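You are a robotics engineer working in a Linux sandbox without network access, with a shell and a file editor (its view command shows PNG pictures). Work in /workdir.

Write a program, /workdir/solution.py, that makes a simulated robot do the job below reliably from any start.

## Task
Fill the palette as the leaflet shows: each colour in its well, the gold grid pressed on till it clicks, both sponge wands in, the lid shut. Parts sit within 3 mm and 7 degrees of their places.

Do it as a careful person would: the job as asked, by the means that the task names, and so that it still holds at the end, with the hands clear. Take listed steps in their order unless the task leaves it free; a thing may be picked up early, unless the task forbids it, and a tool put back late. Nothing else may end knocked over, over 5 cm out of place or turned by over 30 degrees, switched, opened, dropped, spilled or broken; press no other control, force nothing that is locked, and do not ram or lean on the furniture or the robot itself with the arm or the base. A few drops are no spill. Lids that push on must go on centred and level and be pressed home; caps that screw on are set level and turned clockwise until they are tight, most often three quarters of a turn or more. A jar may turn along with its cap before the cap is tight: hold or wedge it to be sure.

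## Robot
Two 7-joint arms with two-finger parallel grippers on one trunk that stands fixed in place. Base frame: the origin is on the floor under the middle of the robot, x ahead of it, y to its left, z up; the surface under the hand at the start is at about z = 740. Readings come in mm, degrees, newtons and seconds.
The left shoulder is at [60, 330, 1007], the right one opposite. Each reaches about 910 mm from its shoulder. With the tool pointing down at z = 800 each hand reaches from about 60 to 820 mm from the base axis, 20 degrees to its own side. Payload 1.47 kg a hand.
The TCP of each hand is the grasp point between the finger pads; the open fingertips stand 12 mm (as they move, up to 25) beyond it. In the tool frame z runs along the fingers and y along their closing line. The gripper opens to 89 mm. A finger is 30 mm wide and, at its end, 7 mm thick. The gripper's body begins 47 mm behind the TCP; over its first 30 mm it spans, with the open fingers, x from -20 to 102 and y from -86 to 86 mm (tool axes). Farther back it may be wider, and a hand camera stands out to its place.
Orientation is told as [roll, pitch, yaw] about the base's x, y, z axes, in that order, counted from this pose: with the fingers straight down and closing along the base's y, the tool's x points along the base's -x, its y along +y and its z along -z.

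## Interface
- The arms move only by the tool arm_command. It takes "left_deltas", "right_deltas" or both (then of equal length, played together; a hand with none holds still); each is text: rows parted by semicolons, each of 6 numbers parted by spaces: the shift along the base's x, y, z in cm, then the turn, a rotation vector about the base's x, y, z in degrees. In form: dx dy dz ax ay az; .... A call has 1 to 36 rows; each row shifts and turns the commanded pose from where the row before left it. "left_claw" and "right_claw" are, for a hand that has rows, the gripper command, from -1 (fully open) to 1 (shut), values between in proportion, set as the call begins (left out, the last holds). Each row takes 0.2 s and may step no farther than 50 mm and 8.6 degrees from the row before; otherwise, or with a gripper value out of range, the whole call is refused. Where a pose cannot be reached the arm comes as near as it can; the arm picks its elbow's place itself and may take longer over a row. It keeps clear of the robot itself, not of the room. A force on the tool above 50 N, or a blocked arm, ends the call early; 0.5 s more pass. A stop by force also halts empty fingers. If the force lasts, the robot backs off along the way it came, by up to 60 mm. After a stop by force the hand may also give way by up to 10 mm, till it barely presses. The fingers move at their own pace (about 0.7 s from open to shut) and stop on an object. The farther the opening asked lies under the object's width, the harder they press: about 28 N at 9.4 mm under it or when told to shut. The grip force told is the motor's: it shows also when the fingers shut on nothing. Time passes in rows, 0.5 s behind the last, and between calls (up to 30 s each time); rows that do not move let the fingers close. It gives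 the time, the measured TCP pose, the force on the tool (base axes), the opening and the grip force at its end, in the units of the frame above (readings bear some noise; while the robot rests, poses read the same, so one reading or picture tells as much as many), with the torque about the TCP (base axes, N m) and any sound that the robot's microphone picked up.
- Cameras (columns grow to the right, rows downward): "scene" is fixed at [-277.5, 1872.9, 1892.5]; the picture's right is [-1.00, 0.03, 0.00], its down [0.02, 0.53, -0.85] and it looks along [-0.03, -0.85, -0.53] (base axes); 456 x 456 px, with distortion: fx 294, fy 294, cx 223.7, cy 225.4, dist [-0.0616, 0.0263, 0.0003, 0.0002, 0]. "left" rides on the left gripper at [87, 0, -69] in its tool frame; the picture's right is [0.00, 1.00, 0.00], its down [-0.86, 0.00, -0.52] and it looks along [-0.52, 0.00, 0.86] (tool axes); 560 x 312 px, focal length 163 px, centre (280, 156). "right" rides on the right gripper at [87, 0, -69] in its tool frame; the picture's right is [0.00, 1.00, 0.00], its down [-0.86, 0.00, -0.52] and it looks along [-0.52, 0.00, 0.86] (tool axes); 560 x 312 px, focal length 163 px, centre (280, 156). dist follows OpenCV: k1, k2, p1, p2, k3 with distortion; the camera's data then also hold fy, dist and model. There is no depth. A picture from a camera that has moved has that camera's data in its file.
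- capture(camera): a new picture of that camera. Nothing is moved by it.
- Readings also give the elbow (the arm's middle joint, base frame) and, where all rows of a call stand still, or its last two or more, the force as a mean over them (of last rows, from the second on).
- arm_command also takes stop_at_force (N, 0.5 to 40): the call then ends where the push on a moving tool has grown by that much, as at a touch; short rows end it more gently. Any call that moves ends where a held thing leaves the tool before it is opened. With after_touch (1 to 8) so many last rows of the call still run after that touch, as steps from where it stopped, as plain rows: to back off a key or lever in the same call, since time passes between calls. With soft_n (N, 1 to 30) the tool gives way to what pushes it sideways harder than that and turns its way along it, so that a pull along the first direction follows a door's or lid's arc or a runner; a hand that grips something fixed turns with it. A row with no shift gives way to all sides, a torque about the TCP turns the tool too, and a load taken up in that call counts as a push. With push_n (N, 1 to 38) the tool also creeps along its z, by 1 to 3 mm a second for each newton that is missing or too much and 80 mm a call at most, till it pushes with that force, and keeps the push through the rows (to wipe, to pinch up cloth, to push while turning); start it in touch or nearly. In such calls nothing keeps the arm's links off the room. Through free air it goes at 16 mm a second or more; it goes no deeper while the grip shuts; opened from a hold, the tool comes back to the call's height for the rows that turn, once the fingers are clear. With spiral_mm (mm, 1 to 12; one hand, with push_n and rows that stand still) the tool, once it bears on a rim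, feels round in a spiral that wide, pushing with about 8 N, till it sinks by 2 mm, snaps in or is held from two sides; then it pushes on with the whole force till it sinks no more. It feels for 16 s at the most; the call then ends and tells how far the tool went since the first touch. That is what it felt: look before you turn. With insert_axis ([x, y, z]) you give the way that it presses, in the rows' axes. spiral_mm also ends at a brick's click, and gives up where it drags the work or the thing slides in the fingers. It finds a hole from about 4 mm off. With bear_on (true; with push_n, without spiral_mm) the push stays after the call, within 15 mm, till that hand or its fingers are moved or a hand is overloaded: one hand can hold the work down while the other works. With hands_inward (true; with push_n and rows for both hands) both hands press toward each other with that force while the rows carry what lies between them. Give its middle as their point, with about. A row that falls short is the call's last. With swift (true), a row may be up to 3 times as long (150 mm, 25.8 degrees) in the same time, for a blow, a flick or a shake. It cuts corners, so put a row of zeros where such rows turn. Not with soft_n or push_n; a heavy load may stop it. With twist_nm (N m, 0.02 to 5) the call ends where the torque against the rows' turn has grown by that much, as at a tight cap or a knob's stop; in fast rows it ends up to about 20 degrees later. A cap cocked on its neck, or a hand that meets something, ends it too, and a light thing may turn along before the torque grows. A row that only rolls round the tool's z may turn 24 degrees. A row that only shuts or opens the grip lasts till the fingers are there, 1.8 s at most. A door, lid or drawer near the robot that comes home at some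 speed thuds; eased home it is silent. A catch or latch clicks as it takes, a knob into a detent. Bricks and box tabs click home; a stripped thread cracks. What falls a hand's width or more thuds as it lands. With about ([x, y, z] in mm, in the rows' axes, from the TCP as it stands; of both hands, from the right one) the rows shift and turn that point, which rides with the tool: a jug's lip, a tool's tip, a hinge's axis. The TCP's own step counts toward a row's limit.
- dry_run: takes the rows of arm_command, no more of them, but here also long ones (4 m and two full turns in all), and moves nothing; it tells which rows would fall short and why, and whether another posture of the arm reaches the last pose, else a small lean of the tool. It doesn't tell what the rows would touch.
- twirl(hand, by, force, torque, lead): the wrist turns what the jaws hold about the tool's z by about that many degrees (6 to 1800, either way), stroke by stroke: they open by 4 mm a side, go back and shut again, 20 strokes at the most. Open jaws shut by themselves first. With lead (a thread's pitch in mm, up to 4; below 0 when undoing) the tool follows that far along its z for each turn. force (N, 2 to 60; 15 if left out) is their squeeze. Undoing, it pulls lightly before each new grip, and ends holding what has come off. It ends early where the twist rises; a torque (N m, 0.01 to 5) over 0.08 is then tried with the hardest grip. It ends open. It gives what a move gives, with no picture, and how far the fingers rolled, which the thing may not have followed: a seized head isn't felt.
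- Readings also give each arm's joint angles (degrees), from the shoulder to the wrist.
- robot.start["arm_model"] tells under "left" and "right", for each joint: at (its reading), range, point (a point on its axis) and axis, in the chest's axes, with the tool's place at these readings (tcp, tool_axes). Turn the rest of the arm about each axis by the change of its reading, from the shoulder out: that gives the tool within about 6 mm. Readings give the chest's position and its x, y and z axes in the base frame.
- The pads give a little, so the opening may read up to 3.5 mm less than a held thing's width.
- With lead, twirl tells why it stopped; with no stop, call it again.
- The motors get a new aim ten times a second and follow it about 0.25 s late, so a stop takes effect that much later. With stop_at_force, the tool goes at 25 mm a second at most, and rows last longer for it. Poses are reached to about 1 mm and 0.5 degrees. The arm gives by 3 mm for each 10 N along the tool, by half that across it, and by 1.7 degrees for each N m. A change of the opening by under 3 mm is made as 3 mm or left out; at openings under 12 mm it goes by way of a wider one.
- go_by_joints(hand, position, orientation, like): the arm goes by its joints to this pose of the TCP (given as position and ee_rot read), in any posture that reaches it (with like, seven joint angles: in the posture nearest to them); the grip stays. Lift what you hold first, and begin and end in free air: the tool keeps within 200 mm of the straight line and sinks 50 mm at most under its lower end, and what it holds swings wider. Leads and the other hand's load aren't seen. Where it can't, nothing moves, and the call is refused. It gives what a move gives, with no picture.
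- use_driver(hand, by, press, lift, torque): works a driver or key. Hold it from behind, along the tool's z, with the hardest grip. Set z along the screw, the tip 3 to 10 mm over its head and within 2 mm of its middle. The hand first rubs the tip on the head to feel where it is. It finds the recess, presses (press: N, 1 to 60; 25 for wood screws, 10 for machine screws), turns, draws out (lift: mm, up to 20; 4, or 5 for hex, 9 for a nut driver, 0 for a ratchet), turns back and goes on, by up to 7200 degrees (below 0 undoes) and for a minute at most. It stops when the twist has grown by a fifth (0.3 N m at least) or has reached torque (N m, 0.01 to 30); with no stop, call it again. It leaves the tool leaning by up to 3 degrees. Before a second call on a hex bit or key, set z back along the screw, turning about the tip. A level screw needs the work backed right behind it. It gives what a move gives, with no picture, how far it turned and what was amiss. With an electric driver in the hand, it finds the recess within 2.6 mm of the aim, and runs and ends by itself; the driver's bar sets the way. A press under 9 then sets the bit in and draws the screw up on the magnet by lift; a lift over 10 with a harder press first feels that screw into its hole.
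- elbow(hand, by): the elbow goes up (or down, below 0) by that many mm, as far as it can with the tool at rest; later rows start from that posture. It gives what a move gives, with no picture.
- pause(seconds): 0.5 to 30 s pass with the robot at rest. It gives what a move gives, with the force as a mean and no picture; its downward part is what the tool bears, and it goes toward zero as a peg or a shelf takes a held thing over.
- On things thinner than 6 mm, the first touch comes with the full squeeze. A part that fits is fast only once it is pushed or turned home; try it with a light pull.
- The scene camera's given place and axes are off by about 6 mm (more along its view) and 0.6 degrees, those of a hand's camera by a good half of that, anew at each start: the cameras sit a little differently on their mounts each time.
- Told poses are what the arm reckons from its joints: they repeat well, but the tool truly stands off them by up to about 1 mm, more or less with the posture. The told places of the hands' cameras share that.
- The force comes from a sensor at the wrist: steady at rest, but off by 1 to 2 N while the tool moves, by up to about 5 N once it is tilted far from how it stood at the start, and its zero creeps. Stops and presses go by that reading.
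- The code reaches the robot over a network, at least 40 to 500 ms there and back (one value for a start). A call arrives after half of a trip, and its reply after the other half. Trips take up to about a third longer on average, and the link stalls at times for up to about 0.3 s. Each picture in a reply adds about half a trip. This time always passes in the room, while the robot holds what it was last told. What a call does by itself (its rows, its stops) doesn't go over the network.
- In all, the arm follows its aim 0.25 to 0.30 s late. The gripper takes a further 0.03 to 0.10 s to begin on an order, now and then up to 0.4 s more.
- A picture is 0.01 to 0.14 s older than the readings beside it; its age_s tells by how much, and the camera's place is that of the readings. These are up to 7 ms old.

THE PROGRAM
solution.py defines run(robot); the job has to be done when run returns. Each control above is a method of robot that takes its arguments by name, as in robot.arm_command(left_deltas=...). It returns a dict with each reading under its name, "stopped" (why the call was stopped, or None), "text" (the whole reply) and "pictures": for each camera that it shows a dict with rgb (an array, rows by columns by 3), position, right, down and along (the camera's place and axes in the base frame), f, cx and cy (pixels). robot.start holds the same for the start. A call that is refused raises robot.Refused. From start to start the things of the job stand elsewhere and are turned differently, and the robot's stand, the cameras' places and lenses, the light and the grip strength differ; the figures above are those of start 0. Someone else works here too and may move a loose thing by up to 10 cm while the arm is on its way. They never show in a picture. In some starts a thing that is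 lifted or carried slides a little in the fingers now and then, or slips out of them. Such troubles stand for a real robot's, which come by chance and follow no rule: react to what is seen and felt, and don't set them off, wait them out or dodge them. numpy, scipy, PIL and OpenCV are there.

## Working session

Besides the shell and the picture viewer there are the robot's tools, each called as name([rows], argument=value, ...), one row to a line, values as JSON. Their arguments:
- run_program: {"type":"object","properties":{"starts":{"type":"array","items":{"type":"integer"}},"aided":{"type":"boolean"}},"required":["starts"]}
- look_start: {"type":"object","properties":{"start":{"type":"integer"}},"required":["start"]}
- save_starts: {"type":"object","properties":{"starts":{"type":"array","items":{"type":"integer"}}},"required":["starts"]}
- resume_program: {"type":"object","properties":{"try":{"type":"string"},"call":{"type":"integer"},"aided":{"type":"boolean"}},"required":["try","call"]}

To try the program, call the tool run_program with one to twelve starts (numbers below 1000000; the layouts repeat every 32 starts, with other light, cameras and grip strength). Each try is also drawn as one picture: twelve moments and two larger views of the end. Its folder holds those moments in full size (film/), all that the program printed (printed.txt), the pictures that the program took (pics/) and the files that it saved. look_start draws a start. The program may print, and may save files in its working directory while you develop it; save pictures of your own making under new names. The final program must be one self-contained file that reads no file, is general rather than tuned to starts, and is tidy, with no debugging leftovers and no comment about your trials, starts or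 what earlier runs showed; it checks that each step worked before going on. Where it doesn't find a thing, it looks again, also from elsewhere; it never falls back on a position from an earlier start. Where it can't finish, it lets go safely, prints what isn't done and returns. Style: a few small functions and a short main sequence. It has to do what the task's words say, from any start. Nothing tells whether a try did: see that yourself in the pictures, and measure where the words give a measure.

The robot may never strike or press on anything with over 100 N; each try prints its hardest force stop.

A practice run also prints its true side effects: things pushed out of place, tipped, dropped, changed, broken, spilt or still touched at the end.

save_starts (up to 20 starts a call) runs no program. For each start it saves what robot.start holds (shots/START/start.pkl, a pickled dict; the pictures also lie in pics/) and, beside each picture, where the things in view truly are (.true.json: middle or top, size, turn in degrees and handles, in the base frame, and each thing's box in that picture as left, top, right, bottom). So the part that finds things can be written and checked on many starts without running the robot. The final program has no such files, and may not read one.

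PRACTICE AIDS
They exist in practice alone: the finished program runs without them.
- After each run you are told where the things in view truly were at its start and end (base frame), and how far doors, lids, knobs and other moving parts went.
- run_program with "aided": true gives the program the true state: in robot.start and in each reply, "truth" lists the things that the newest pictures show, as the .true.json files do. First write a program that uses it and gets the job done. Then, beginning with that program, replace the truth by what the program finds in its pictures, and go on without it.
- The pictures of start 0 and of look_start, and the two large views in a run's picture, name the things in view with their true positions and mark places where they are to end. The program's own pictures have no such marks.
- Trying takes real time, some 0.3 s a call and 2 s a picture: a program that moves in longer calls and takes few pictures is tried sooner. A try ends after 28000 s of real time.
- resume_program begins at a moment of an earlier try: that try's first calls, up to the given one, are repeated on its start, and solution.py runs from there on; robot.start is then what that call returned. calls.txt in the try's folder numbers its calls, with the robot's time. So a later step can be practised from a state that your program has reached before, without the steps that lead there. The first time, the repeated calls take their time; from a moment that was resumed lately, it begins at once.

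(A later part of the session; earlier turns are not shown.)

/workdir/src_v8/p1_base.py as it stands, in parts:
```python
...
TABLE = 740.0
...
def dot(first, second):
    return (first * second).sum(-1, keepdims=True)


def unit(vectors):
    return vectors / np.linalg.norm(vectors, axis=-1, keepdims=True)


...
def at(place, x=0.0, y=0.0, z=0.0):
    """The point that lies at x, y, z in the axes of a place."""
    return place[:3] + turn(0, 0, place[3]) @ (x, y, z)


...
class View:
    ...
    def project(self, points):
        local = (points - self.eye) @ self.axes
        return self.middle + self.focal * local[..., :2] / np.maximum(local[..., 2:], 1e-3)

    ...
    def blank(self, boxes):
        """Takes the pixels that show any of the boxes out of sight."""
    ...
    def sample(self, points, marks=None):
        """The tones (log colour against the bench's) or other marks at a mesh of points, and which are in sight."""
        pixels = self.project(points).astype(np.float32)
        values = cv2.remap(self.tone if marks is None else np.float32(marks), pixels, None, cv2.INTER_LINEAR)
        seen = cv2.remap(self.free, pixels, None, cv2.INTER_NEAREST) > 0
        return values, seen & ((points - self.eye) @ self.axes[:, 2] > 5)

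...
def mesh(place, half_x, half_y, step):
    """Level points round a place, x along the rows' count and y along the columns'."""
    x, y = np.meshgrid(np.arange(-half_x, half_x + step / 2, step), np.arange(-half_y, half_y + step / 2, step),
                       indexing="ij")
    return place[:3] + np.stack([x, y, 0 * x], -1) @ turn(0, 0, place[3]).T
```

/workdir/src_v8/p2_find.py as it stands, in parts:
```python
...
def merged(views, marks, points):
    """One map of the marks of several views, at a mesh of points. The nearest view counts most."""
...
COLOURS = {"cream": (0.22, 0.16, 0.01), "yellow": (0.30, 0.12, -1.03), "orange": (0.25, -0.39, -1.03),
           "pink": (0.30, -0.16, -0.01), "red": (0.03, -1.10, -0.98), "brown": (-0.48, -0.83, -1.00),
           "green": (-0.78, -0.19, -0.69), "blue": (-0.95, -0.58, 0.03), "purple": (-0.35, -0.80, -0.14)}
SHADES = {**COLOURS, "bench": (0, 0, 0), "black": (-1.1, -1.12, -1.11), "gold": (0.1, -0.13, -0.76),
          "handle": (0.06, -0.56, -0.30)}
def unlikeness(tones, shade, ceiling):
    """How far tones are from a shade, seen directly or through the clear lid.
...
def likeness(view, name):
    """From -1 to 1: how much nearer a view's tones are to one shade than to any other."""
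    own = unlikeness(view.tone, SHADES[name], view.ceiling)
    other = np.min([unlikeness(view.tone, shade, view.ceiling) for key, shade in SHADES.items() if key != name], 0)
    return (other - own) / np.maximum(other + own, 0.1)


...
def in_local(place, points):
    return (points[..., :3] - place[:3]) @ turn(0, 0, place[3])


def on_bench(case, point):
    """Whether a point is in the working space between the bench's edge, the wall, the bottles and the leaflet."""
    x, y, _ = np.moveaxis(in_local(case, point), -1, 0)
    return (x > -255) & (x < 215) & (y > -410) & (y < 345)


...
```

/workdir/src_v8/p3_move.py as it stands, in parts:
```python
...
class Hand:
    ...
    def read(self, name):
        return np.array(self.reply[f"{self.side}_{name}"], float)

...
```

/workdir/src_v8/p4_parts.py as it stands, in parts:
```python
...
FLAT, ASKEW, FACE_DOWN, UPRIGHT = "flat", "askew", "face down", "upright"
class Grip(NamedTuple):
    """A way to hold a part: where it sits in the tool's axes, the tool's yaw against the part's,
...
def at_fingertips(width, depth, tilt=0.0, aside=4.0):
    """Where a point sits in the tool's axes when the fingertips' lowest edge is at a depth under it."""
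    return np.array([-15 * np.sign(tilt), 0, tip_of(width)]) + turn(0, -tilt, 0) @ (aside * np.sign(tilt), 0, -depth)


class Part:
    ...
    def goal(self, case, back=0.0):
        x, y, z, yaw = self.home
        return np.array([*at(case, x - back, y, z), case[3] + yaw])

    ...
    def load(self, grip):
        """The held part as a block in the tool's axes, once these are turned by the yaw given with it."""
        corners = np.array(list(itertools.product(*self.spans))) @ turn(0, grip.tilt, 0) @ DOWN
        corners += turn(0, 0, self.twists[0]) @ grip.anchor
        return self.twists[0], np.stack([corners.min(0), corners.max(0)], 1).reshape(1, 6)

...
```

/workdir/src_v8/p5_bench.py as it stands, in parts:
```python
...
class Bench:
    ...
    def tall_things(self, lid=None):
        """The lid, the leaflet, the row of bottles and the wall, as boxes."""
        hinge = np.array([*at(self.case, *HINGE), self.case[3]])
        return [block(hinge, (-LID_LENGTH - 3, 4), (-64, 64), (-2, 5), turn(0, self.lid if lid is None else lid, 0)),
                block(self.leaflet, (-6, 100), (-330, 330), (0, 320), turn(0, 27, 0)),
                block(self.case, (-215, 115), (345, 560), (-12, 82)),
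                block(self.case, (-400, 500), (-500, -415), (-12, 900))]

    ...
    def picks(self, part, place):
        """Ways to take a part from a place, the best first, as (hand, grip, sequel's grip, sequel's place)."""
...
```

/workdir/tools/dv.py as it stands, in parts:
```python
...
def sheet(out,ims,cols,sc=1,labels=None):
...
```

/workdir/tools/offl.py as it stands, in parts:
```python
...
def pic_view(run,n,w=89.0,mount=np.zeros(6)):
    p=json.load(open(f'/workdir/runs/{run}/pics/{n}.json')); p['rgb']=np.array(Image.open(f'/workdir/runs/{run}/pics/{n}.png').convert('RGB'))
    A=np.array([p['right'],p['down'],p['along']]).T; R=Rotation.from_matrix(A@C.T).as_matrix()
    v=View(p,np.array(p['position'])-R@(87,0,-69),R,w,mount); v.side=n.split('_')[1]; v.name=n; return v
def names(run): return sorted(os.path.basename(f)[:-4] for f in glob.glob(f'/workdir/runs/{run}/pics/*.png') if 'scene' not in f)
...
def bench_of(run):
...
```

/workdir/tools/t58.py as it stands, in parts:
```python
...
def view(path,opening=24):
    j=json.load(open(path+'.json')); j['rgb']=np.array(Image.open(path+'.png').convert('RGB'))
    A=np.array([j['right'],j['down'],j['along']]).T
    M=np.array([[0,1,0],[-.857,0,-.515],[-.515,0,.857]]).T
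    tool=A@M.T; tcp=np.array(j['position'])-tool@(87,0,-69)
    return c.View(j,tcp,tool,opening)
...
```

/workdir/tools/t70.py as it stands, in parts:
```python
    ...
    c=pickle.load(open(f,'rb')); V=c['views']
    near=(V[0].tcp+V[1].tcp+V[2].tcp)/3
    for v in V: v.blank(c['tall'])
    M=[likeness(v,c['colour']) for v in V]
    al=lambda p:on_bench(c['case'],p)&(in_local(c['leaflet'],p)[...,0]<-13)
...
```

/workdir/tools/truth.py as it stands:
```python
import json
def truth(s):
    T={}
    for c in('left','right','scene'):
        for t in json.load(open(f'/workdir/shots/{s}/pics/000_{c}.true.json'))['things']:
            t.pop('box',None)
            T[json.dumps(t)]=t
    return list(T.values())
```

View /workdir/view/b.png

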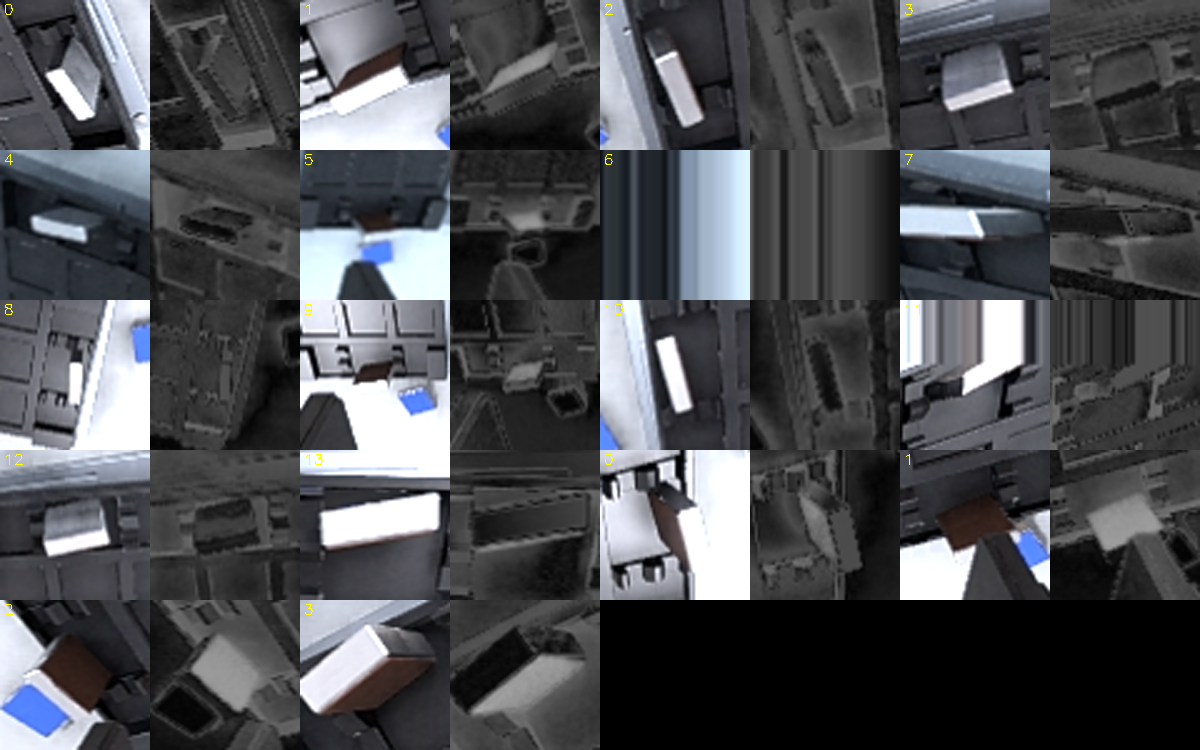

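```bash
cd /workdir/tools && python - <<'E'
s=open('t70.py').read()
s=s.replace("M=[likeness(v,c['colour']) for v in V]","M=[lk(v,c['colour'],float(sys.argv[1])) for v in V]")
s=s.replace("def fu(","""def lk(view,name,dim):
    own = unlikeness(view.tone, np.subtract(SHADES[name], dim), view.ceiling)
    other = np.min([unlikeness(view.tone, shade, view.ceiling) for key, shade in SHADES.items() if key != name], 0)
    return np.clip(3*(other - own) / np.maximum(other + own, 0.1),-1,1)
def fu(""")
s=s.replace("near=(V[0].tcp+V[1].tcp+V[2].tcp)/3","near=(V[0].tcp+V[1].tcp+V[2].tcp)/3\n    if c['true'] and c['true']['centre'][2]==770: near=np.array([520,-80,750.])")
open('t70.py','w').write(s)
E
python t70.py 0.7
```

```text
024_start1_169 brown [ 502. -176.] [479.0, -221.0, 746.0] [ 639.5 -152.6  744.5  360.    10. ] 0.01 1.18 0.3
024_start1_208 brown [605. -83.] [479.0, -221.0, 746.0] [ 649.6 -161.8  759.     0.   -20. ] 0.04 1.41 0.3
024_start1_242 brown [ 602. -109.] [479.0, -221.0, 746.0] [ 643.3 -158.9  767.5  180.    -5. ] 0.29 1.31 0.2
024_start1_281 brown [621.  -5.] [479.0, -221.0, 746.0] [ 596.2 -134.6  751.5  330.    25. ] 0.0 0.96 0.2
024_start1_324 brown [602. -56.] [479.0, -221.0, 746.0] [ 637.7 -178.6  770.   270.    15. ] 0.0 1.65 0.3
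024_start1_364 brown [ 506. -195.] None [643.7 -85.6 749.   25.   10. ] 0.01 1.2 0.3
024_start4_258 brown [ 496. -131.] [514.0, -119.0, 754.0] [ 626.4 -149.   743.   340.    25. ] 0.0 1.22 0.3
024_start4_300 brown [ 512. -119.] [508.0, -124.0, 752.0] [ 619.9 -176.9  743.   270.    25. ] 0.0 1.1 0.2
024_start4_342 brown [ 505. -124.] [509.0, -124.0, 752.0] [ 621.4 -180.5  749.   270.    25. ] 0.0 1.14 0.3
024_start4_387 brown [ 507. -122.] [509.0, -124.0, 752.0] [ 632.4 -152.8  774.5  175.    30. ] 0.0 1.53 0.4
024_start4_429 brown [ 506. -124.] [509.0, -124.0, 752.0] [ 624.5 -179.6  749.   270.    25. ] 0.0 1.08 0.2
024_start4_471 brown [ 508. -125.] [509.0, -124.0, 752.0] [ 637.6 -160.   768.5  180.     5. ] 0.23 1.02 0.2
024_start4_525 brown [520. -80.] [494.0, -105.0, 770.0] [ 497.5 -106.   770.    10.    10. ] 0.29 1.8 0.2
024_start4_560 brown [520. -80.] [494.0, -105.0, 770.0] [ 497.5 -106.   770.    10.    10. ] 0.35 1.84 0.3
024_start4_592 brown [520. -80.] [494.0, -105.0, 770.0] [ 497.5 -106.   770.    10.    10. ] 0.33 1.84 0.4
024_start4_625 brown [520. -80.] [494.0, -105.0, 770.0] [ 497.5 -106.   770.5   10.     5. ] 0.43 2.22 0.3
024_start4_658 brown [520. -80.] [494.0, -105.0, 770.0] [ 497.  -104.8  769.    10.     5. ] 0.68 2.71 0.2
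024_start4_697 brown [520. -80.] [494.0, -105.0, 770.0] [ 497.  -104.8  770.    10.     0. ] 1.81 4.67 0.2
024_start4_738 brown [520. -80.] [494.0, -105.0, 770.0] [ 497.5 -106.   771.5    5.     5. ] 0.42 2.78 0.2
026_start16_240 brown [ 516. -101.] [551.0, -129.0, 757.0] [ 559.7 -130.7  746.   290.    15. ] 0.0 2.41 0.2
037_start303_108 cream [500. 138.] [621.0, -71.0, 744.0] [542.   85.7 743.  310.   25. ] 0.0 0.69 0.2
037_start303_143 cream [486. 227.] [621.0, -71.0, 744.0] [545.  112.5 743.  310.   30. ] 0.0 0.61 0.4
037_start303_178 cream [417. 108.] [621.0, -71.0, 744.0] [486.4 155.7 743.   10.   10. ] 0.0 0.63 0.3
037_start303_29 cream [416. -66.] [621.0, -71.0, 744.0] [287.2  25.9 743.  130.   20. ] 0.0 0.04 0.3
037_start303_65 cream [418.  19.] [621.0, -71.0, 744.0] [464.  108.5 743.   50.   10. ] 0.0 0.55 0.3
044_start3009_59 yellow [ 473. -301.] [442.0, -271.0, 754.0] [ 441.9 -267.6  753.5  125.    15. ] 0.28 1.29 0.3
044_start3009_91 yellow [ 456. -214.] [442.0, -271.0, 754.0] [ 441.1 -265.3  755.   120.     5. ] 0.69 2.51 0.3
045_start3008_67 cream [ 712. -305.] [692.0, -322.0, 754.0] [ 688.9 -320.2  755.   140.     0. ] 0.82 3.45 0.3
046_start2111_00 orange [ 638. -137.] [664, -103, 765] [ 664.6 -107.4  763.   265.     0. ] 0.77 2.86 0.3
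046_start2111_01 orange [626. -53.] [664, -103, 765] [ 664.2 -107.3  763.5  270.     0. ] 0.6 2.33 0.3
046_start2111_02 orange [ 588. -141.] [664, -103, 765] [ 662.6 -107.4  765.   270.     0. ] 1.03 3.35 0.4
046_start2111_03 orange [ 637. -126.] [664, -103, 765] [ 662.6 -108.1  765.   265.     0. ] 0.77 2.45 0.3
046_start2111_04 orange [ 634. -126.] [664, -103, 765] [ 663.1 -108.   765.   265.     0. ] 0.8 2.59 0.2
046_start2111_05 orange [622. -39.] [664, -103, 765] [ 663.3 -107.7  763.5  270.     0. ] 0.49 2.04 0.2
046_start2111_06 orange [ 584. -127.] [664, -103, 765] [ 663.9 -107.   763.5  270.     0. ] 0.9 3.2 0.3
046_start2111_07 orange [ 634. -130.] [664, -103, 765] [ 662.8 -108.1  765.   270.     0. ] 0.78 2.63 0.2
046_start2111_08 orange [ 631. -126.] [664, -103, 765] [ 664.6 -106.8  762.   270.     0. ] 0.76 2.49 0.3
046_start2111_09 orange [ 634. -126.] [664, -103, 765] [ 664.5 -108.1  765.   270.     0. ] 0.76 2.55 0.3
046_start2111_10 orange [625. -42.] [664, -103, 765] [ 662.1 -108.9  767.5  270.     0. ] 0.52 2.24 0.2
046_start2111_11 orange [ 584. -127.] [664, -103, 765] [ 664.1 -107.3  763.5  270.     0. ] 0.93 3.29 0.3
```

```bash
cd /workdir/tools && cat > t71.py <<'E'
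from dv import *
exec(open('t70.py').read().split('for f in sorted')[0])
ims=[];lab=[]
for f,P in(('024_start1_242',(643.3,-158.9,767.5)),):
  c=pickle.load(open(f'/tmp/up/{f}.pkl','rb')); P=np.array(P); print(c['case'])
  for k in range(14):
    v=c['views'][k]; v.blank(c['tall']); u=v.project(P); L=lk(v,c['colour'],0.7)
    def cr(a): return cv2.getRectSubPix(np.float32(a),(60,60),tuple(map(float,u)))
    ims+=[cr(v.rgb*1.3),cr((L*100+150)*v.free)]; lab+=[k,'']
sheet('/workdir/view/b.png',ims,8,2.5,lab)
E
python t71.py
```

```text
[ 5.87367148e+02 -1.20516969e+02  7.52000000e+02 -1.02026777e-01]
```

View /workdir/view/b.png

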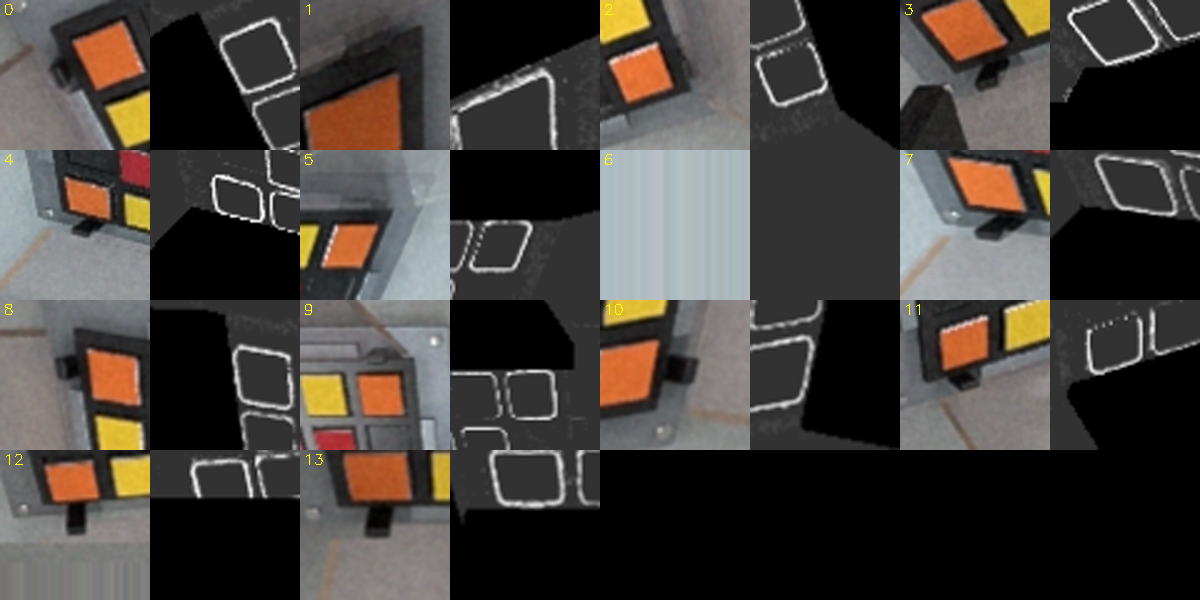

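```bash
cd /workdir/tools && cat > up2.py <<'E'
from offl import *
import time
def misses(view,dim=0.7):
    return {k:np.minimum(unlikeness(view.tone,s,view.ceiling),unlikeness(view.tone,np.subtract(s,dim),view.ceiling)) for k,s in SHADES.items()}
def lk(ms,name):
    own=ms[name]; other=np.min([m for k,m in ms.items() if k!=name],0)
    m=(other - own) / np.maximum(other + own, 0.1)
    return cv2.morphologyEx(np.clip(3*m,-1,1),cv2.MORPH_OPEN,np.ones((3,3)))
def face_cover(views, marks, poses):
    axes = Rotation.from_euler("yz", poses[:, [4, 3]], degrees=True).as_matrix()
    points = poses[:, None, :3] + mesh(np.zeros(4), 11, 11, 5.5).reshape(-1, 3)[:, :2] @ axes[..., 1:].swapaxes(1, 2)
    total = 0
    for view, own in zip(views, marks):
        values, seen = view.sample(points, own)
        rays = view.eye - poses[:, :3]
        total += (values * seen).mean(1) * np.maximum(dot(axes[..., 0], unit(rays))[:, 0], 0) * 200 / np.linalg.norm(rays, axis=1)
    return total
def fit(views,marks,middle):
    spread = np.arange(-15, 16, 5)
    poses = np.array(list(itertools.product(middle[0] + spread, middle[1] + spread, TABLE + np.arange(12, 34, 7), range(0, 360, 20), (0, -20, -40))))
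    for step in (1, 1, 0.5, 0.5, 0.25):
        best = poses[face_cover(views, marks, poses).argmax()]
        poses = best + step * np.array(list(itertools.product((-1, 0, 1), repeat=5))) * (2.5, 2.5, 3, 10, 10)
    return face_cover(views, marks, best[None])[0],best
def fu(views, marks, case, allowed):
    points = mesh(np.array([*at(case,-20,-30)[:2], TABLE + 20, 0]), 270, 400, 2.5)
    shown = cv2.GaussianBlur(sum(np.float32(merged([view], [own], points) > 0) for view, own in zip(views, marks)),(0,0),2.5)*allowed(points)
    peaks=points[(shown==cv2.dilate(shown,np.ones((15,15))))&(shown>0.6)]
    return sorted([fit(views,marks,p) for p in peaks],key=lambda r:-r[0])
E
cat > t72.py <<'E'
from up2 import *
for f in sorted(glob.glob('/tmp/up/*.pkl')):
    if f[8:11]=='046' and int(f[-6:-4])>3: continue
    c=pickle.load(open(f,'rb')); V=c['views']
    for v in V: v.blank(c['tall'][1:])
    t=time.time(); M=[lk(misses(v),c['colour']) for v in V]; t1=time.time()-t
    al=lambda p:on_bench(c['case'],p)&(in_local(c['leaflet'],p)[...,0]<-13)
    R=fu(V,M,c['case'],al)
    print(os.path.basename(f)[:-4],c['colour'],c['true'] and c['true']['centre'],len(R),[(round(float(s),2),p.round().tolist()) for s,p in R[:2]],round(t1,1),round(time.time()-t,1),flush=True)
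E
python t72.py
```

```text
024_start1_169 brown [479.0, -221.0, 746.0] 0 [] 13.7 13.8
024_start1_208 brown [479.0, -221.0, 746.0] 0 [] 10.5 10.6
024_start1_242 brown [479.0, -221.0, 746.0] 0 [] 11.7 11.7
024_start1_281 brown [479.0, -221.0, 746.0] 0 [] 7.9 8.0
024_start1_324 brown [479.0, -221.0, 746.0] 0 [] 9.2 9.3
024_start1_364 brown None 0 [] 11.9 12.0
024_start4_258 brown [514.0, -119.0, 754.0] 0 [] 11.9 12.0
024_start4_300 brown [508.0, -124.0, 752.0] 1 [(0.0, [705.0, -220.0, 743.0, -30.0, 5.0])] 11.8 12.1
024_start4_342 brown [509.0, -124.0, 752.0] 0 [] 12.0 12.1
024_start4_387 brown [509.0, -124.0, 752.0] 0 [] 12.0 12.1
024_start4_429 brown [509.0, -124.0, 752.0] 1 [(0.0, [705.0, -220.0, 743.0, -30.0, 5.0])] 11.3 11.6
024_start4_471 brown [509.0, -124.0, 752.0] 0 [] 11.5 11.5
024_start4_525 brown [494.0, -105.0, 770.0] 1 [(0.13, [496.0, -106.0, 768.0, 10.0, 20.0])] 11.8 12.1
024_start4_560 brown [494.0, -105.0, 770.0] 1 [(0.23, [497.0, -105.0, 770.0, 5.0, 15.0])] 13.0 13.4
024_start4_592 brown [494.0, -105.0, 770.0] 1 [(0.21, [497.0, -106.0, 770.0, 10.0, 15.0])] 11.3 11.6
024_start4_625 brown [494.0, -105.0, 770.0] 1 [(0.19, [496.0, -106.0, 769.0, 5.0, 10.0])] 10.6 10.8
024_start4_658 brown [494.0, -105.0, 770.0] 1 [(0.43, [495.0, -107.0, 766.0, 10.0, 10.0])] 8.7 8.9
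024_start4_697 brown [494.0, -105.0, 770.0] 2 [(1.42, [496.0, -105.0, 770.0, 10.0, 5.0]), (0.0, [705.0, -47.0, 743.0, -30.0, 20.0])] 8.7 9.2
024_start4_738 brown [494.0, -105.0, 770.0] 1 [(-0.02, [497.0, -106.0, 770.0, 5.0, 15.0])] 7.0 7.2
026_start16_240 brown [551.0, -129.0, 757.0] 1 [(0.0, [566.0, -137.0, 743.0, 290.0, 15.0])] 8.8 9.1
037_start303_108 cream [621.0, -71.0, 744.0] 3 [(0.05, [494.0, 116.0, 770.0, 320.0, 20.0]), (0.02, [608.0, -44.0, 772.0, 345.0, -40.0])] 9.0 9.6
037_start303_143 cream [621.0, -71.0, 744.0] 3 [(0.02, [611.0, -51.0, 766.0, 350.0, -50.0]), (0.02, [629.0, -181.0, 768.0, 40.0, -10.0])] 9.0 9.6
037_start303_178 cream [621.0, -71.0, 744.0] 2 [(0.06, [618.0, -67.0, 749.0, 90.0, 0.0]), (0.04, [586.0, -176.0, 762.0, 10.0, -15.0])] 9.1 9.5
037_start303_29 cream [621.0, -71.0, 744.0] 2 [(0.02, [612.0, -72.0, 772.0, 55.0, -10.0]), (0.0, [561.0, -177.0, 743.0, -30.0, 0.0])] 9.0 9.4
037_start303_65 cream [621.0, -71.0, 744.0] 1 [(0.01, [608.0, -62.0, 774.0, 15.0, -45.0])] 8.6 8.8
044_start3009_59 yellow [442.0, -271.0, 754.0] 3 [(0.31, [440.0, -270.0, 754.0, 130.0, 10.0]), (0.03, [631.0, 65.0, 753.0, -5.0, 5.0])] 8.7 9.3
044_start3009_91 yellow [442.0, -271.0, 754.0] 1 [(0.64, [440.0, -271.0, 752.0, 125.0, 10.0])] 9.2 9.5
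045_start3008_67 cream [692.0, -322.0, 754.0] 10 [(1.15, [690.0, -320.0, 755.0, 140.0, 0.0]), (0.19, [684.0, 169.0, 773.0, 35.0, -25.0])] 10.1 12.7
046_start2111_00 orange [664, -103, 765] 1 [(0.58, [663.0, -107.0, 764.0, 270.0, 5.0])] 13.2 13.6
046_start2111_01 orange [664, -103, 765] 1 [(0.36, [663.0, -106.0, 760.0, 270.0, 5.0])] 10.2 10.5
046_start2111_02 orange [664, -103, 765] 1 [(0.79, [663.0, -107.0, 764.0, 270.0, 5.0])] 17.3 17.6
046_start2111_03 orange [664, -103, 765] 1 [(0.56, [665.0, -106.0, 762.0, 270.0, 5.0])] 12.0 12.3
```

```bash
cd /workdir/tools && cat >> up2.py <<'E'
def misses(view,dim=0.7):
    return {k:(unlikeness(view.tone,s,view.ceiling),unlikeness(view.tone,np.subtract(s,dim),view.ceiling) if k in COLOURS else None) for k,s in SHADES.items()}
def lk(ms,name):
    own=ms[name][1]; other=np.min([m[0] for k,m in ms.items() if k!=name],0)
    m=(other - own) / np.maximum(other + own, 0.1)
    return cv2.morphologyEx(np.clip(3*m,-1,1),cv2.MORPH_OPEN,np.ones((3,3)))
E
python t72.py | grep -v " 0 \[\]"; cat > t73.py <<'E'
from up2 import *
for s in range(2100,2112):
    run=f'046_start{s}'; b=bench_of(run); ns=[n for n in names(run) if not n.startswith('000')][:10]
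    V=[pic_view(run,n,mount=b.hands[n.split('_')[1]].mount) for n in ns]
    for v in V: v.blank(b.tall_things()[1:])
    MS=[misses(v) for v in V]; o=[]
    for p in b.pans:
        R=fu(V,[lk(m,p.colour) for m in MS],b.case,partial(b.vacant,[(p.place,35)]))
        o.append(f"{p.colour}:{len(R)}"+(f" {R[0][0]:.2f}@{(R[0][1][:2]-b.case[:2]).round().tolist()}" if R and R[0][0]>0.06 else ''))
    print(s,' '.join(o),flush=True)
E
python t73.py
```

```text
024_start1_208 brown [479.0, -221.0, 746.0] 1 [(0.0, [312.0, 20.0, 743.0, 70.0, 30.0])] 9.0 9.3
024_start1_242 brown [479.0, -221.0, 746.0] 1 [(0.0, [707.0, -88.0, 743.0, -30.0, 15.0])] 9.4 9.7
024_start4_258 brown [514.0, -119.0, 754.0] 2 [(0.0, [317.0, -15.0, 743.0, 100.0, 0.0]), (0.0, [325.0, 155.0, 743.0, 50.0, 30.0])] 11.3 11.9
024_start4_300 brown [508.0, -124.0, 752.0] 1 [(0.0, [327.0, -2.0, 743.0, 110.0, 5.0])] 9.9 10.2
024_start4_342 brown [509.0, -124.0, 752.0] 1 [(0.0, [322.0, -5.0, 743.0, 95.0, 5.0])] 8.0 8.5
024_start4_471 brown [509.0, -124.0, 752.0] 1 [(0.0, [327.0, -10.0, 743.0, 110.0, 5.0])] 8.2 8.4
024_start4_525 brown [494.0, -105.0, 770.0] 1 [(0.22, [497.0, -106.0, 770.0, 10.0, 10.0])] 12.5 12.7
024_start4_560 brown [494.0, -105.0, 770.0] 1 [(0.31, [497.0, -106.0, 769.0, 10.0, 10.0])] 8.4 8.7
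024_start4_592 brown [494.0, -105.0, 770.0] 2 [(0.31, [497.0, -106.0, 770.0, 10.0, 10.0]), (0.02, [332.0, 100.0, 778.0, 70.0, -10.0])] 8.0 8.4
024_start4_625 brown [494.0, -105.0, 770.0] 5 [(0.36, [496.0, -105.0, 768.0, 5.0, 5.0]), (0.0, [325.0, 150.0, 743.0, 50.0, 30.0])] 7.8 8.8
024_start4_658 brown [494.0, -105.0, 770.0] 3 [(0.6, [497.0, -105.0, 770.0, 10.0, 5.0]), (0.0, [310.0, 18.0, 743.0, 90.0, 25.0])] 7.7 8.3
024_start4_697 brown [494.0, -105.0, 770.0] 5 [(1.7, [496.0, -105.0, 769.0, 10.0, 0.0]), (0.16, [771.0, -70.0, 770.0, 85.0, -20.0])] 7.7 8.7
024_start4_738 brown [494.0, -105.0, 770.0] 3 [(0.29, [497.0, -106.0, 770.0, 5.0, 10.0]), (0.0, [310.0, 15.0, 743.0, 90.0, 10.0])] 6.2 6.7
026_start16_240 brown [551.0, -129.0, 757.0] 2 [(0.01, [297.0, 251.0, 758.0, 65.0, -25.0]), (0.0, [563.0, -137.0, 743.0, 290.0, 15.0])] 8.1 8.6
037_start303_178 cream [621.0, -71.0, 744.0] 1 [(0.0, [578.0, -87.0, 743.0, -30.0, 5.0])] 7.8 8.0
037_start303_65 cream [621.0, -71.0, 744.0] 1 [(0.0, [578.0, -87.0, 743.0, -30.0, 5.0])] 7.8 8.0
044_start3009_59 yellow [442.0, -271.0, 754.0] 3 [(0.18, [440.0, -267.0, 755.0, 140.0, 15.0]), (0.1, [345.0, 153.0, 778.0, 50.0, -10.0])] 7.6 8.2
044_start3009_91 yellow [442.0, -271.0, 754.0] 5 [(0.32, [439.0, -262.0, 762.0, 140.0, 15.0]), (0.09, [343.0, 149.0, 776.0, 50.0, -10.0])] 7.5 8.5
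045_start3008_67 cream [692.0, -322.0, 754.0] 4 [(0.6, [690.0, -320.0, 754.0, 145.0, 5.0]), (0.11, [362.0, 145.0, 782.0, 60.0, 0.0])] 7.3 8.1
046_start2111_00 orange [664, -103, 765] 3 [(0.71, [663.0, -107.0, 764.0, 265.0, 5.0]), (0.0, [357.0, 189.0, 743.0, 70.0, 10.0])] 7.3 7.9
046_start2111_01 orange [664, -103, 765] 1 [(0.48, [665.0, -106.0, 759.0, 270.0, 0.0])] 7.5 7.8
046_start2111_02 orange [664, -103, 765] 1 [(0.93, [663.0, -107.0, 762.0, 270.0, 0.0])] 7.4 7.6
046_start2111_03 orange [664, -103, 765] 3 [(0.67, [663.0, -107.0, 764.0, 265.0, 5.0]), (0.0, [357.0, 197.0, 743.0, 65.0, 15.0])] 7.4 8.0
2100 cream:4 0.09@[-250.0, 221.0] yellow:9 0.17@[-235.0, 253.0] orange:0 pink:0 red:0 brown:0 green:8 1.35@[-254.0, 208.0] blue:1 1.98@[-0.0, -127.0] purple:0
2101 cream:4 yellow:2 0.07@[-243.0, 268.0] orange:1 0.07@[162.0, -29.0] pink:0 red:0 brown:0 green:7 1.19@[-163.0, -225.0] blue:0 purple:0
2102 cream:4 0.07@[124.0, -50.0] yellow:1 0.07@[-253.0, 279.0] orange:1 0.27@[152.0, -216.0] pink:0 red:0 brown:0 green:7 1.09@[-261.0, 208.0] blue:0 purple:1 0.82@[16.0, 278.0]
2103 cream:2 0.12@[-258.0, 218.0] yellow:1 0.15@[-231.0, 253.0] orange:0 pink:0 red:0 brown:0 green:8 1.34@[-253.0, 200.0] blue:0 purple:0
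2104 cream:1 yellow:1 orange:0 pink:0 red:0 brown:2 green:15 1.27@[-261.0, 206.0] blue:1 1.17@[135.0, 195.0] purple:1 1.08@[-96.0, 297.0]
2105 cream:4 0.07@[-257.0, 217.0] yellow:2 0.14@[-235.0, 247.0] orange:0 pink:0 red:1 0.38@[155.0, -198.0] brown:0 green:8 1.10@[-256.0, 206.0] blue:1 1.69@[-96.0, 265.0] purple:0
2106 cream:3 yellow:2 0.13@[-240.0, 261.0] orange:0 pink:0 red:0 brown:0 green:16 1.27@[-164.0, 278.0] blue:0 purple:0
2107 cream:3 yellow:3 0.07@[-240.0, 259.0] orange:0 pink:0 red:0 brown:0 green:8 1.25@[-260.0, 205.0] blue:0 purple:1 1.76@[-128.0, 175.0]
2108 cream:3 yellow:6 0.17@[-232.0, 257.0] orange:0 pink:0 red:0 brown:0 green:8 1.90@[-5.0, -115.0] blue:1 0.58@[50.0, 290.0] purple:0
2109 cream:3 yellow:2 0.14@[-235.0, 267.0] orange:0 pink:0 red:0 brown:0 green:8 1.16@[-256.0, 196.0] blue:0 purple:0
2110 cream:3 yellow:4 0.07@[-232.0, 252.0] orange:1 0.13@[176.0, -128.0] pink:0 red:0 brown:0 green:7 1.04@[-261.0, 205.0] blue:1 1.43@[116.0, -21.0] purple:1 0.88@[-90.0, 275.0]
2111 cream:8 0.12@[-260.0, 212.0] yellow:4 0.14@[-240.0, 261.0] orange:0 pink:2 red:1 brown:2 green:15 1.25@[-259.0, 199.0] blue:3 1.47@[-90.0, 235.0] purple:1
```

```bash
cd /workdir/tools && cat > t74.py <<'E'
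from offl import *
sets={'old':[(0,0)],'single':[(0,r) for r in(0,12,-12,24,-24)]+[(t,0) for t in(15,-15,30,-30)],'combo':[(t,r) for t in(0,15,-15,30,-30) for r in(0,12,-12,24,-24)]}
for run in('046_start2111','046_start2102'):
  b=bench_of(run)
  for p in b.pans[:2]: p.place=p.goal(b.case); p.seated=True
  pan=b.pans[2]; pan.lie=UPRIGHT
  for name,leans in sets.items():
    pan.grips=lambda:[Grip(at_fingertips(28,14.0,t),tw,t,r,cost=abs(t)+abs(r)) for t,r in leans for tw in(0,180)]
    print(run,name)
    for x in(0,20,30,38,46,52):
        o=[]
        for y in(-38,-10):
          for yaw in range(0,180,20):
            pan.place=np.array([*at(b.case,x,y,27),yaw]); P=b.picks(pan,pan.place)
            o.append(f'{P[0][1].tilt:.0f}/{P[0][1].roll:.0f}' if P else '--')
          o.append('|')
        print(x,' '.join(f'{s:>7}' for s in o))
E
python t74.py
```

```text
046_start2111 old
0     0/0      --     0/0     0/0     0/0     0/0     0/0     0/0     0/0       |     0/0     0/0     0/0     0/0     0/0     0/0     0/0     0/0     0/0       |
20     0/0      --     0/0     0/0      --      --     0/0     0/0     0/0       |     0/0      --     0/0     0/0      --      --     0/0     0/0     0/0       |
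30     0/0      --     0/0      --      --      --      --     0/0     0/0       |     0/0      --     0/0      --      --      --      --     0/0     0/0       |
38     0/0      --      --      --      --      --      --      --     0/0       |     0/0      --      --      --      --      --      --      --     0/0       |
46     0/0      --      --      --      --      --      --      --      --       |     0/0      --      --      --      --      --      --      --      --       |
52      --      --      --      --      --      --      --      --      --       |      --      --      --      --      --      --      --      --      --       |
046_start2111 single
0     0/0   0/-12     0/0     0/0     0/0     0/0     0/0     0/0     0/0       |     0/0   0/-12     0/0     0/0     0/0     0/0     0/0     0/0     0/0       |
20     0/0   0/-12     0/0    0/12    0/12    0/12    0/12     0/0     0/0       |     0/0   0/-12     0/0    0/12    0/12    0/12    0/12     0/0     0/0       |
30     0/0   0/-12     0/0    0/24    0/12    0/12    0/24     0/0     0/0       |     0/0   0/-12     0/0   -30/0    0/12    0/12    0/24     0/0     0/0       |
38     0/0   0/-12      --      --      --      --      --      --     0/0       |     0/0   0/-12      --      --      --      --      --      --     0/0       |
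46     0/0      --      --      --      --      --      --      --      --       |     0/0      --      --      --      --      --      --      --      --       |
52      --      --      --      --      --      --      --      --      --       |      --      --      --      --      --      --      --      --      --       |
046_start2111 combo
0     0/0   0/-12     0/0     0/0     0/0     0/0     0/0     0/0     0/0       |     0/0   0/-12     0/0     0/0     0/0     0/0     0/0     0/0     0/0       |
20     0/0   0/-12     0/0    0/12    0/12    0/12    0/12     0/0     0/0       |     0/0   0/-12     0/0    0/12    0/12    0/12    0/12     0/0     0/0       |
30     0/0   0/-12     0/0    0/24    0/12    0/12    0/24     0/0     0/0       |     0/0   0/-12     0/0  -15/12    0/12    0/12    0/24     0/0     0/0       |
38     0/0   0/-12  15/-12   30/24      --      --  30/-24   15/12     0/0       |     0/0   0/-12  15/-12 -30/-24      --      --  -30/24   15/12     0/0       |
46     0/0 -30/-24      --      --      --      --      --      -- -15/-24       |     0/0 -30/-24      --      --      --      --      --      --  30/-24       |
52      --      --      --      --      --      --      --      --      --       |      --      --      --      --      --      --      --      --      --       |
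046_start2102 old
0     0/0     0/0     0/0     0/0     0/0     0/0     0/0     0/0     0/0       |     0/0     0/0     0/0     0/0     0/0     0/0     0/0     0/0     0/0       |
20     0/0     0/0     0/0     0/0      --      --     0/0     0/0     0/0       |     0/0     0/0     0/0     0/0      --      --     0/0     0/0     0/0       |
30     0/0     0/0     0/0      --      --      --      --     0/0     0/0       |     0/0     0/0     0/0      --      --      --      --     0/0     0/0       |
38     0/0     0/0      --      --      --      --      --      --     0/0       |     0/0     0/0      --      --      --      --      --      --     0/0       |
46     0/0      --      --      --      --      --      --      --      --       |     0/0      --      --      --      --      --      --      --      --       |
52      --      --      --      --      --      --      --      --      --       |      --      --      --      --      --      --      --      --      --       |
046_start2102 single
0     0/0     0/0     0/0     0/0     0/0     0/0     0/0     0/0     0/0       |     0/0     0/0     0/0     0/0     0/0     0/0     0/0     0/0     0/0       |
20     0/0     0/0     0/0    0/12    0/12    0/12    0/12     0/0     0/0       |     0/0     0/0     0/0    0/12    0/12    0/12    0/12     0/0     0/0       |
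30     0/0     0/0     0/0    0/24    0/12    0/12   0/-24     0/0     0/0       |     0/0     0/0     0/0   -30/0    0/12    0/12   0/-24     0/0     0/0       |
38     0/0   0/-12      --      --      --      --      --      --     0/0       |     0/0   0/-12      --      --      --      --      --      --     0/0       |
46     0/0      --      --      --      --      --      --      --      --       |     0/0      --      --      --      --      --      --      --      --       |
52      --      --      --      --      --      --      --      --      --       |      --      --      --      --      --      --      --      --      --       |
046_start2102 combo
0     0/0     0/0     0/0     0/0     0/0     0/0     0/0     0/0     0/0       |     0/0     0/0     0/0     0/0     0/0     0/0     0/0     0/0     0/0       |
20     0/0     0/0     0/0    0/12    0/12    0/12    0/12     0/0     0/0       |     0/0     0/0     0/0    0/12    0/12    0/12    0/12     0/0     0/0       |
30     0/0     0/0     0/0    0/24    0/12    0/12   0/-24     0/0     0/0       |     0/0     0/0     0/0  -15/12    0/12    0/12   0/-24     0/0     0/0       |
38     0/0   0/-12  15/-12   30/24      --      --  30/-24   15/12     0/0       |     0/0   0/-12  15/-12 -30/-24      --      --  -30/24   15/12     0/0       |
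46     0/0 -30/-24      --      --      --      --      --      -- -15/-24       |     0/0 -30/-24      --      --      --      --      --      --  -30/24       |
52      --      --      --      --      --      --      --      --      --       |      --      --      --      --      --      --      --      --      --       |
```

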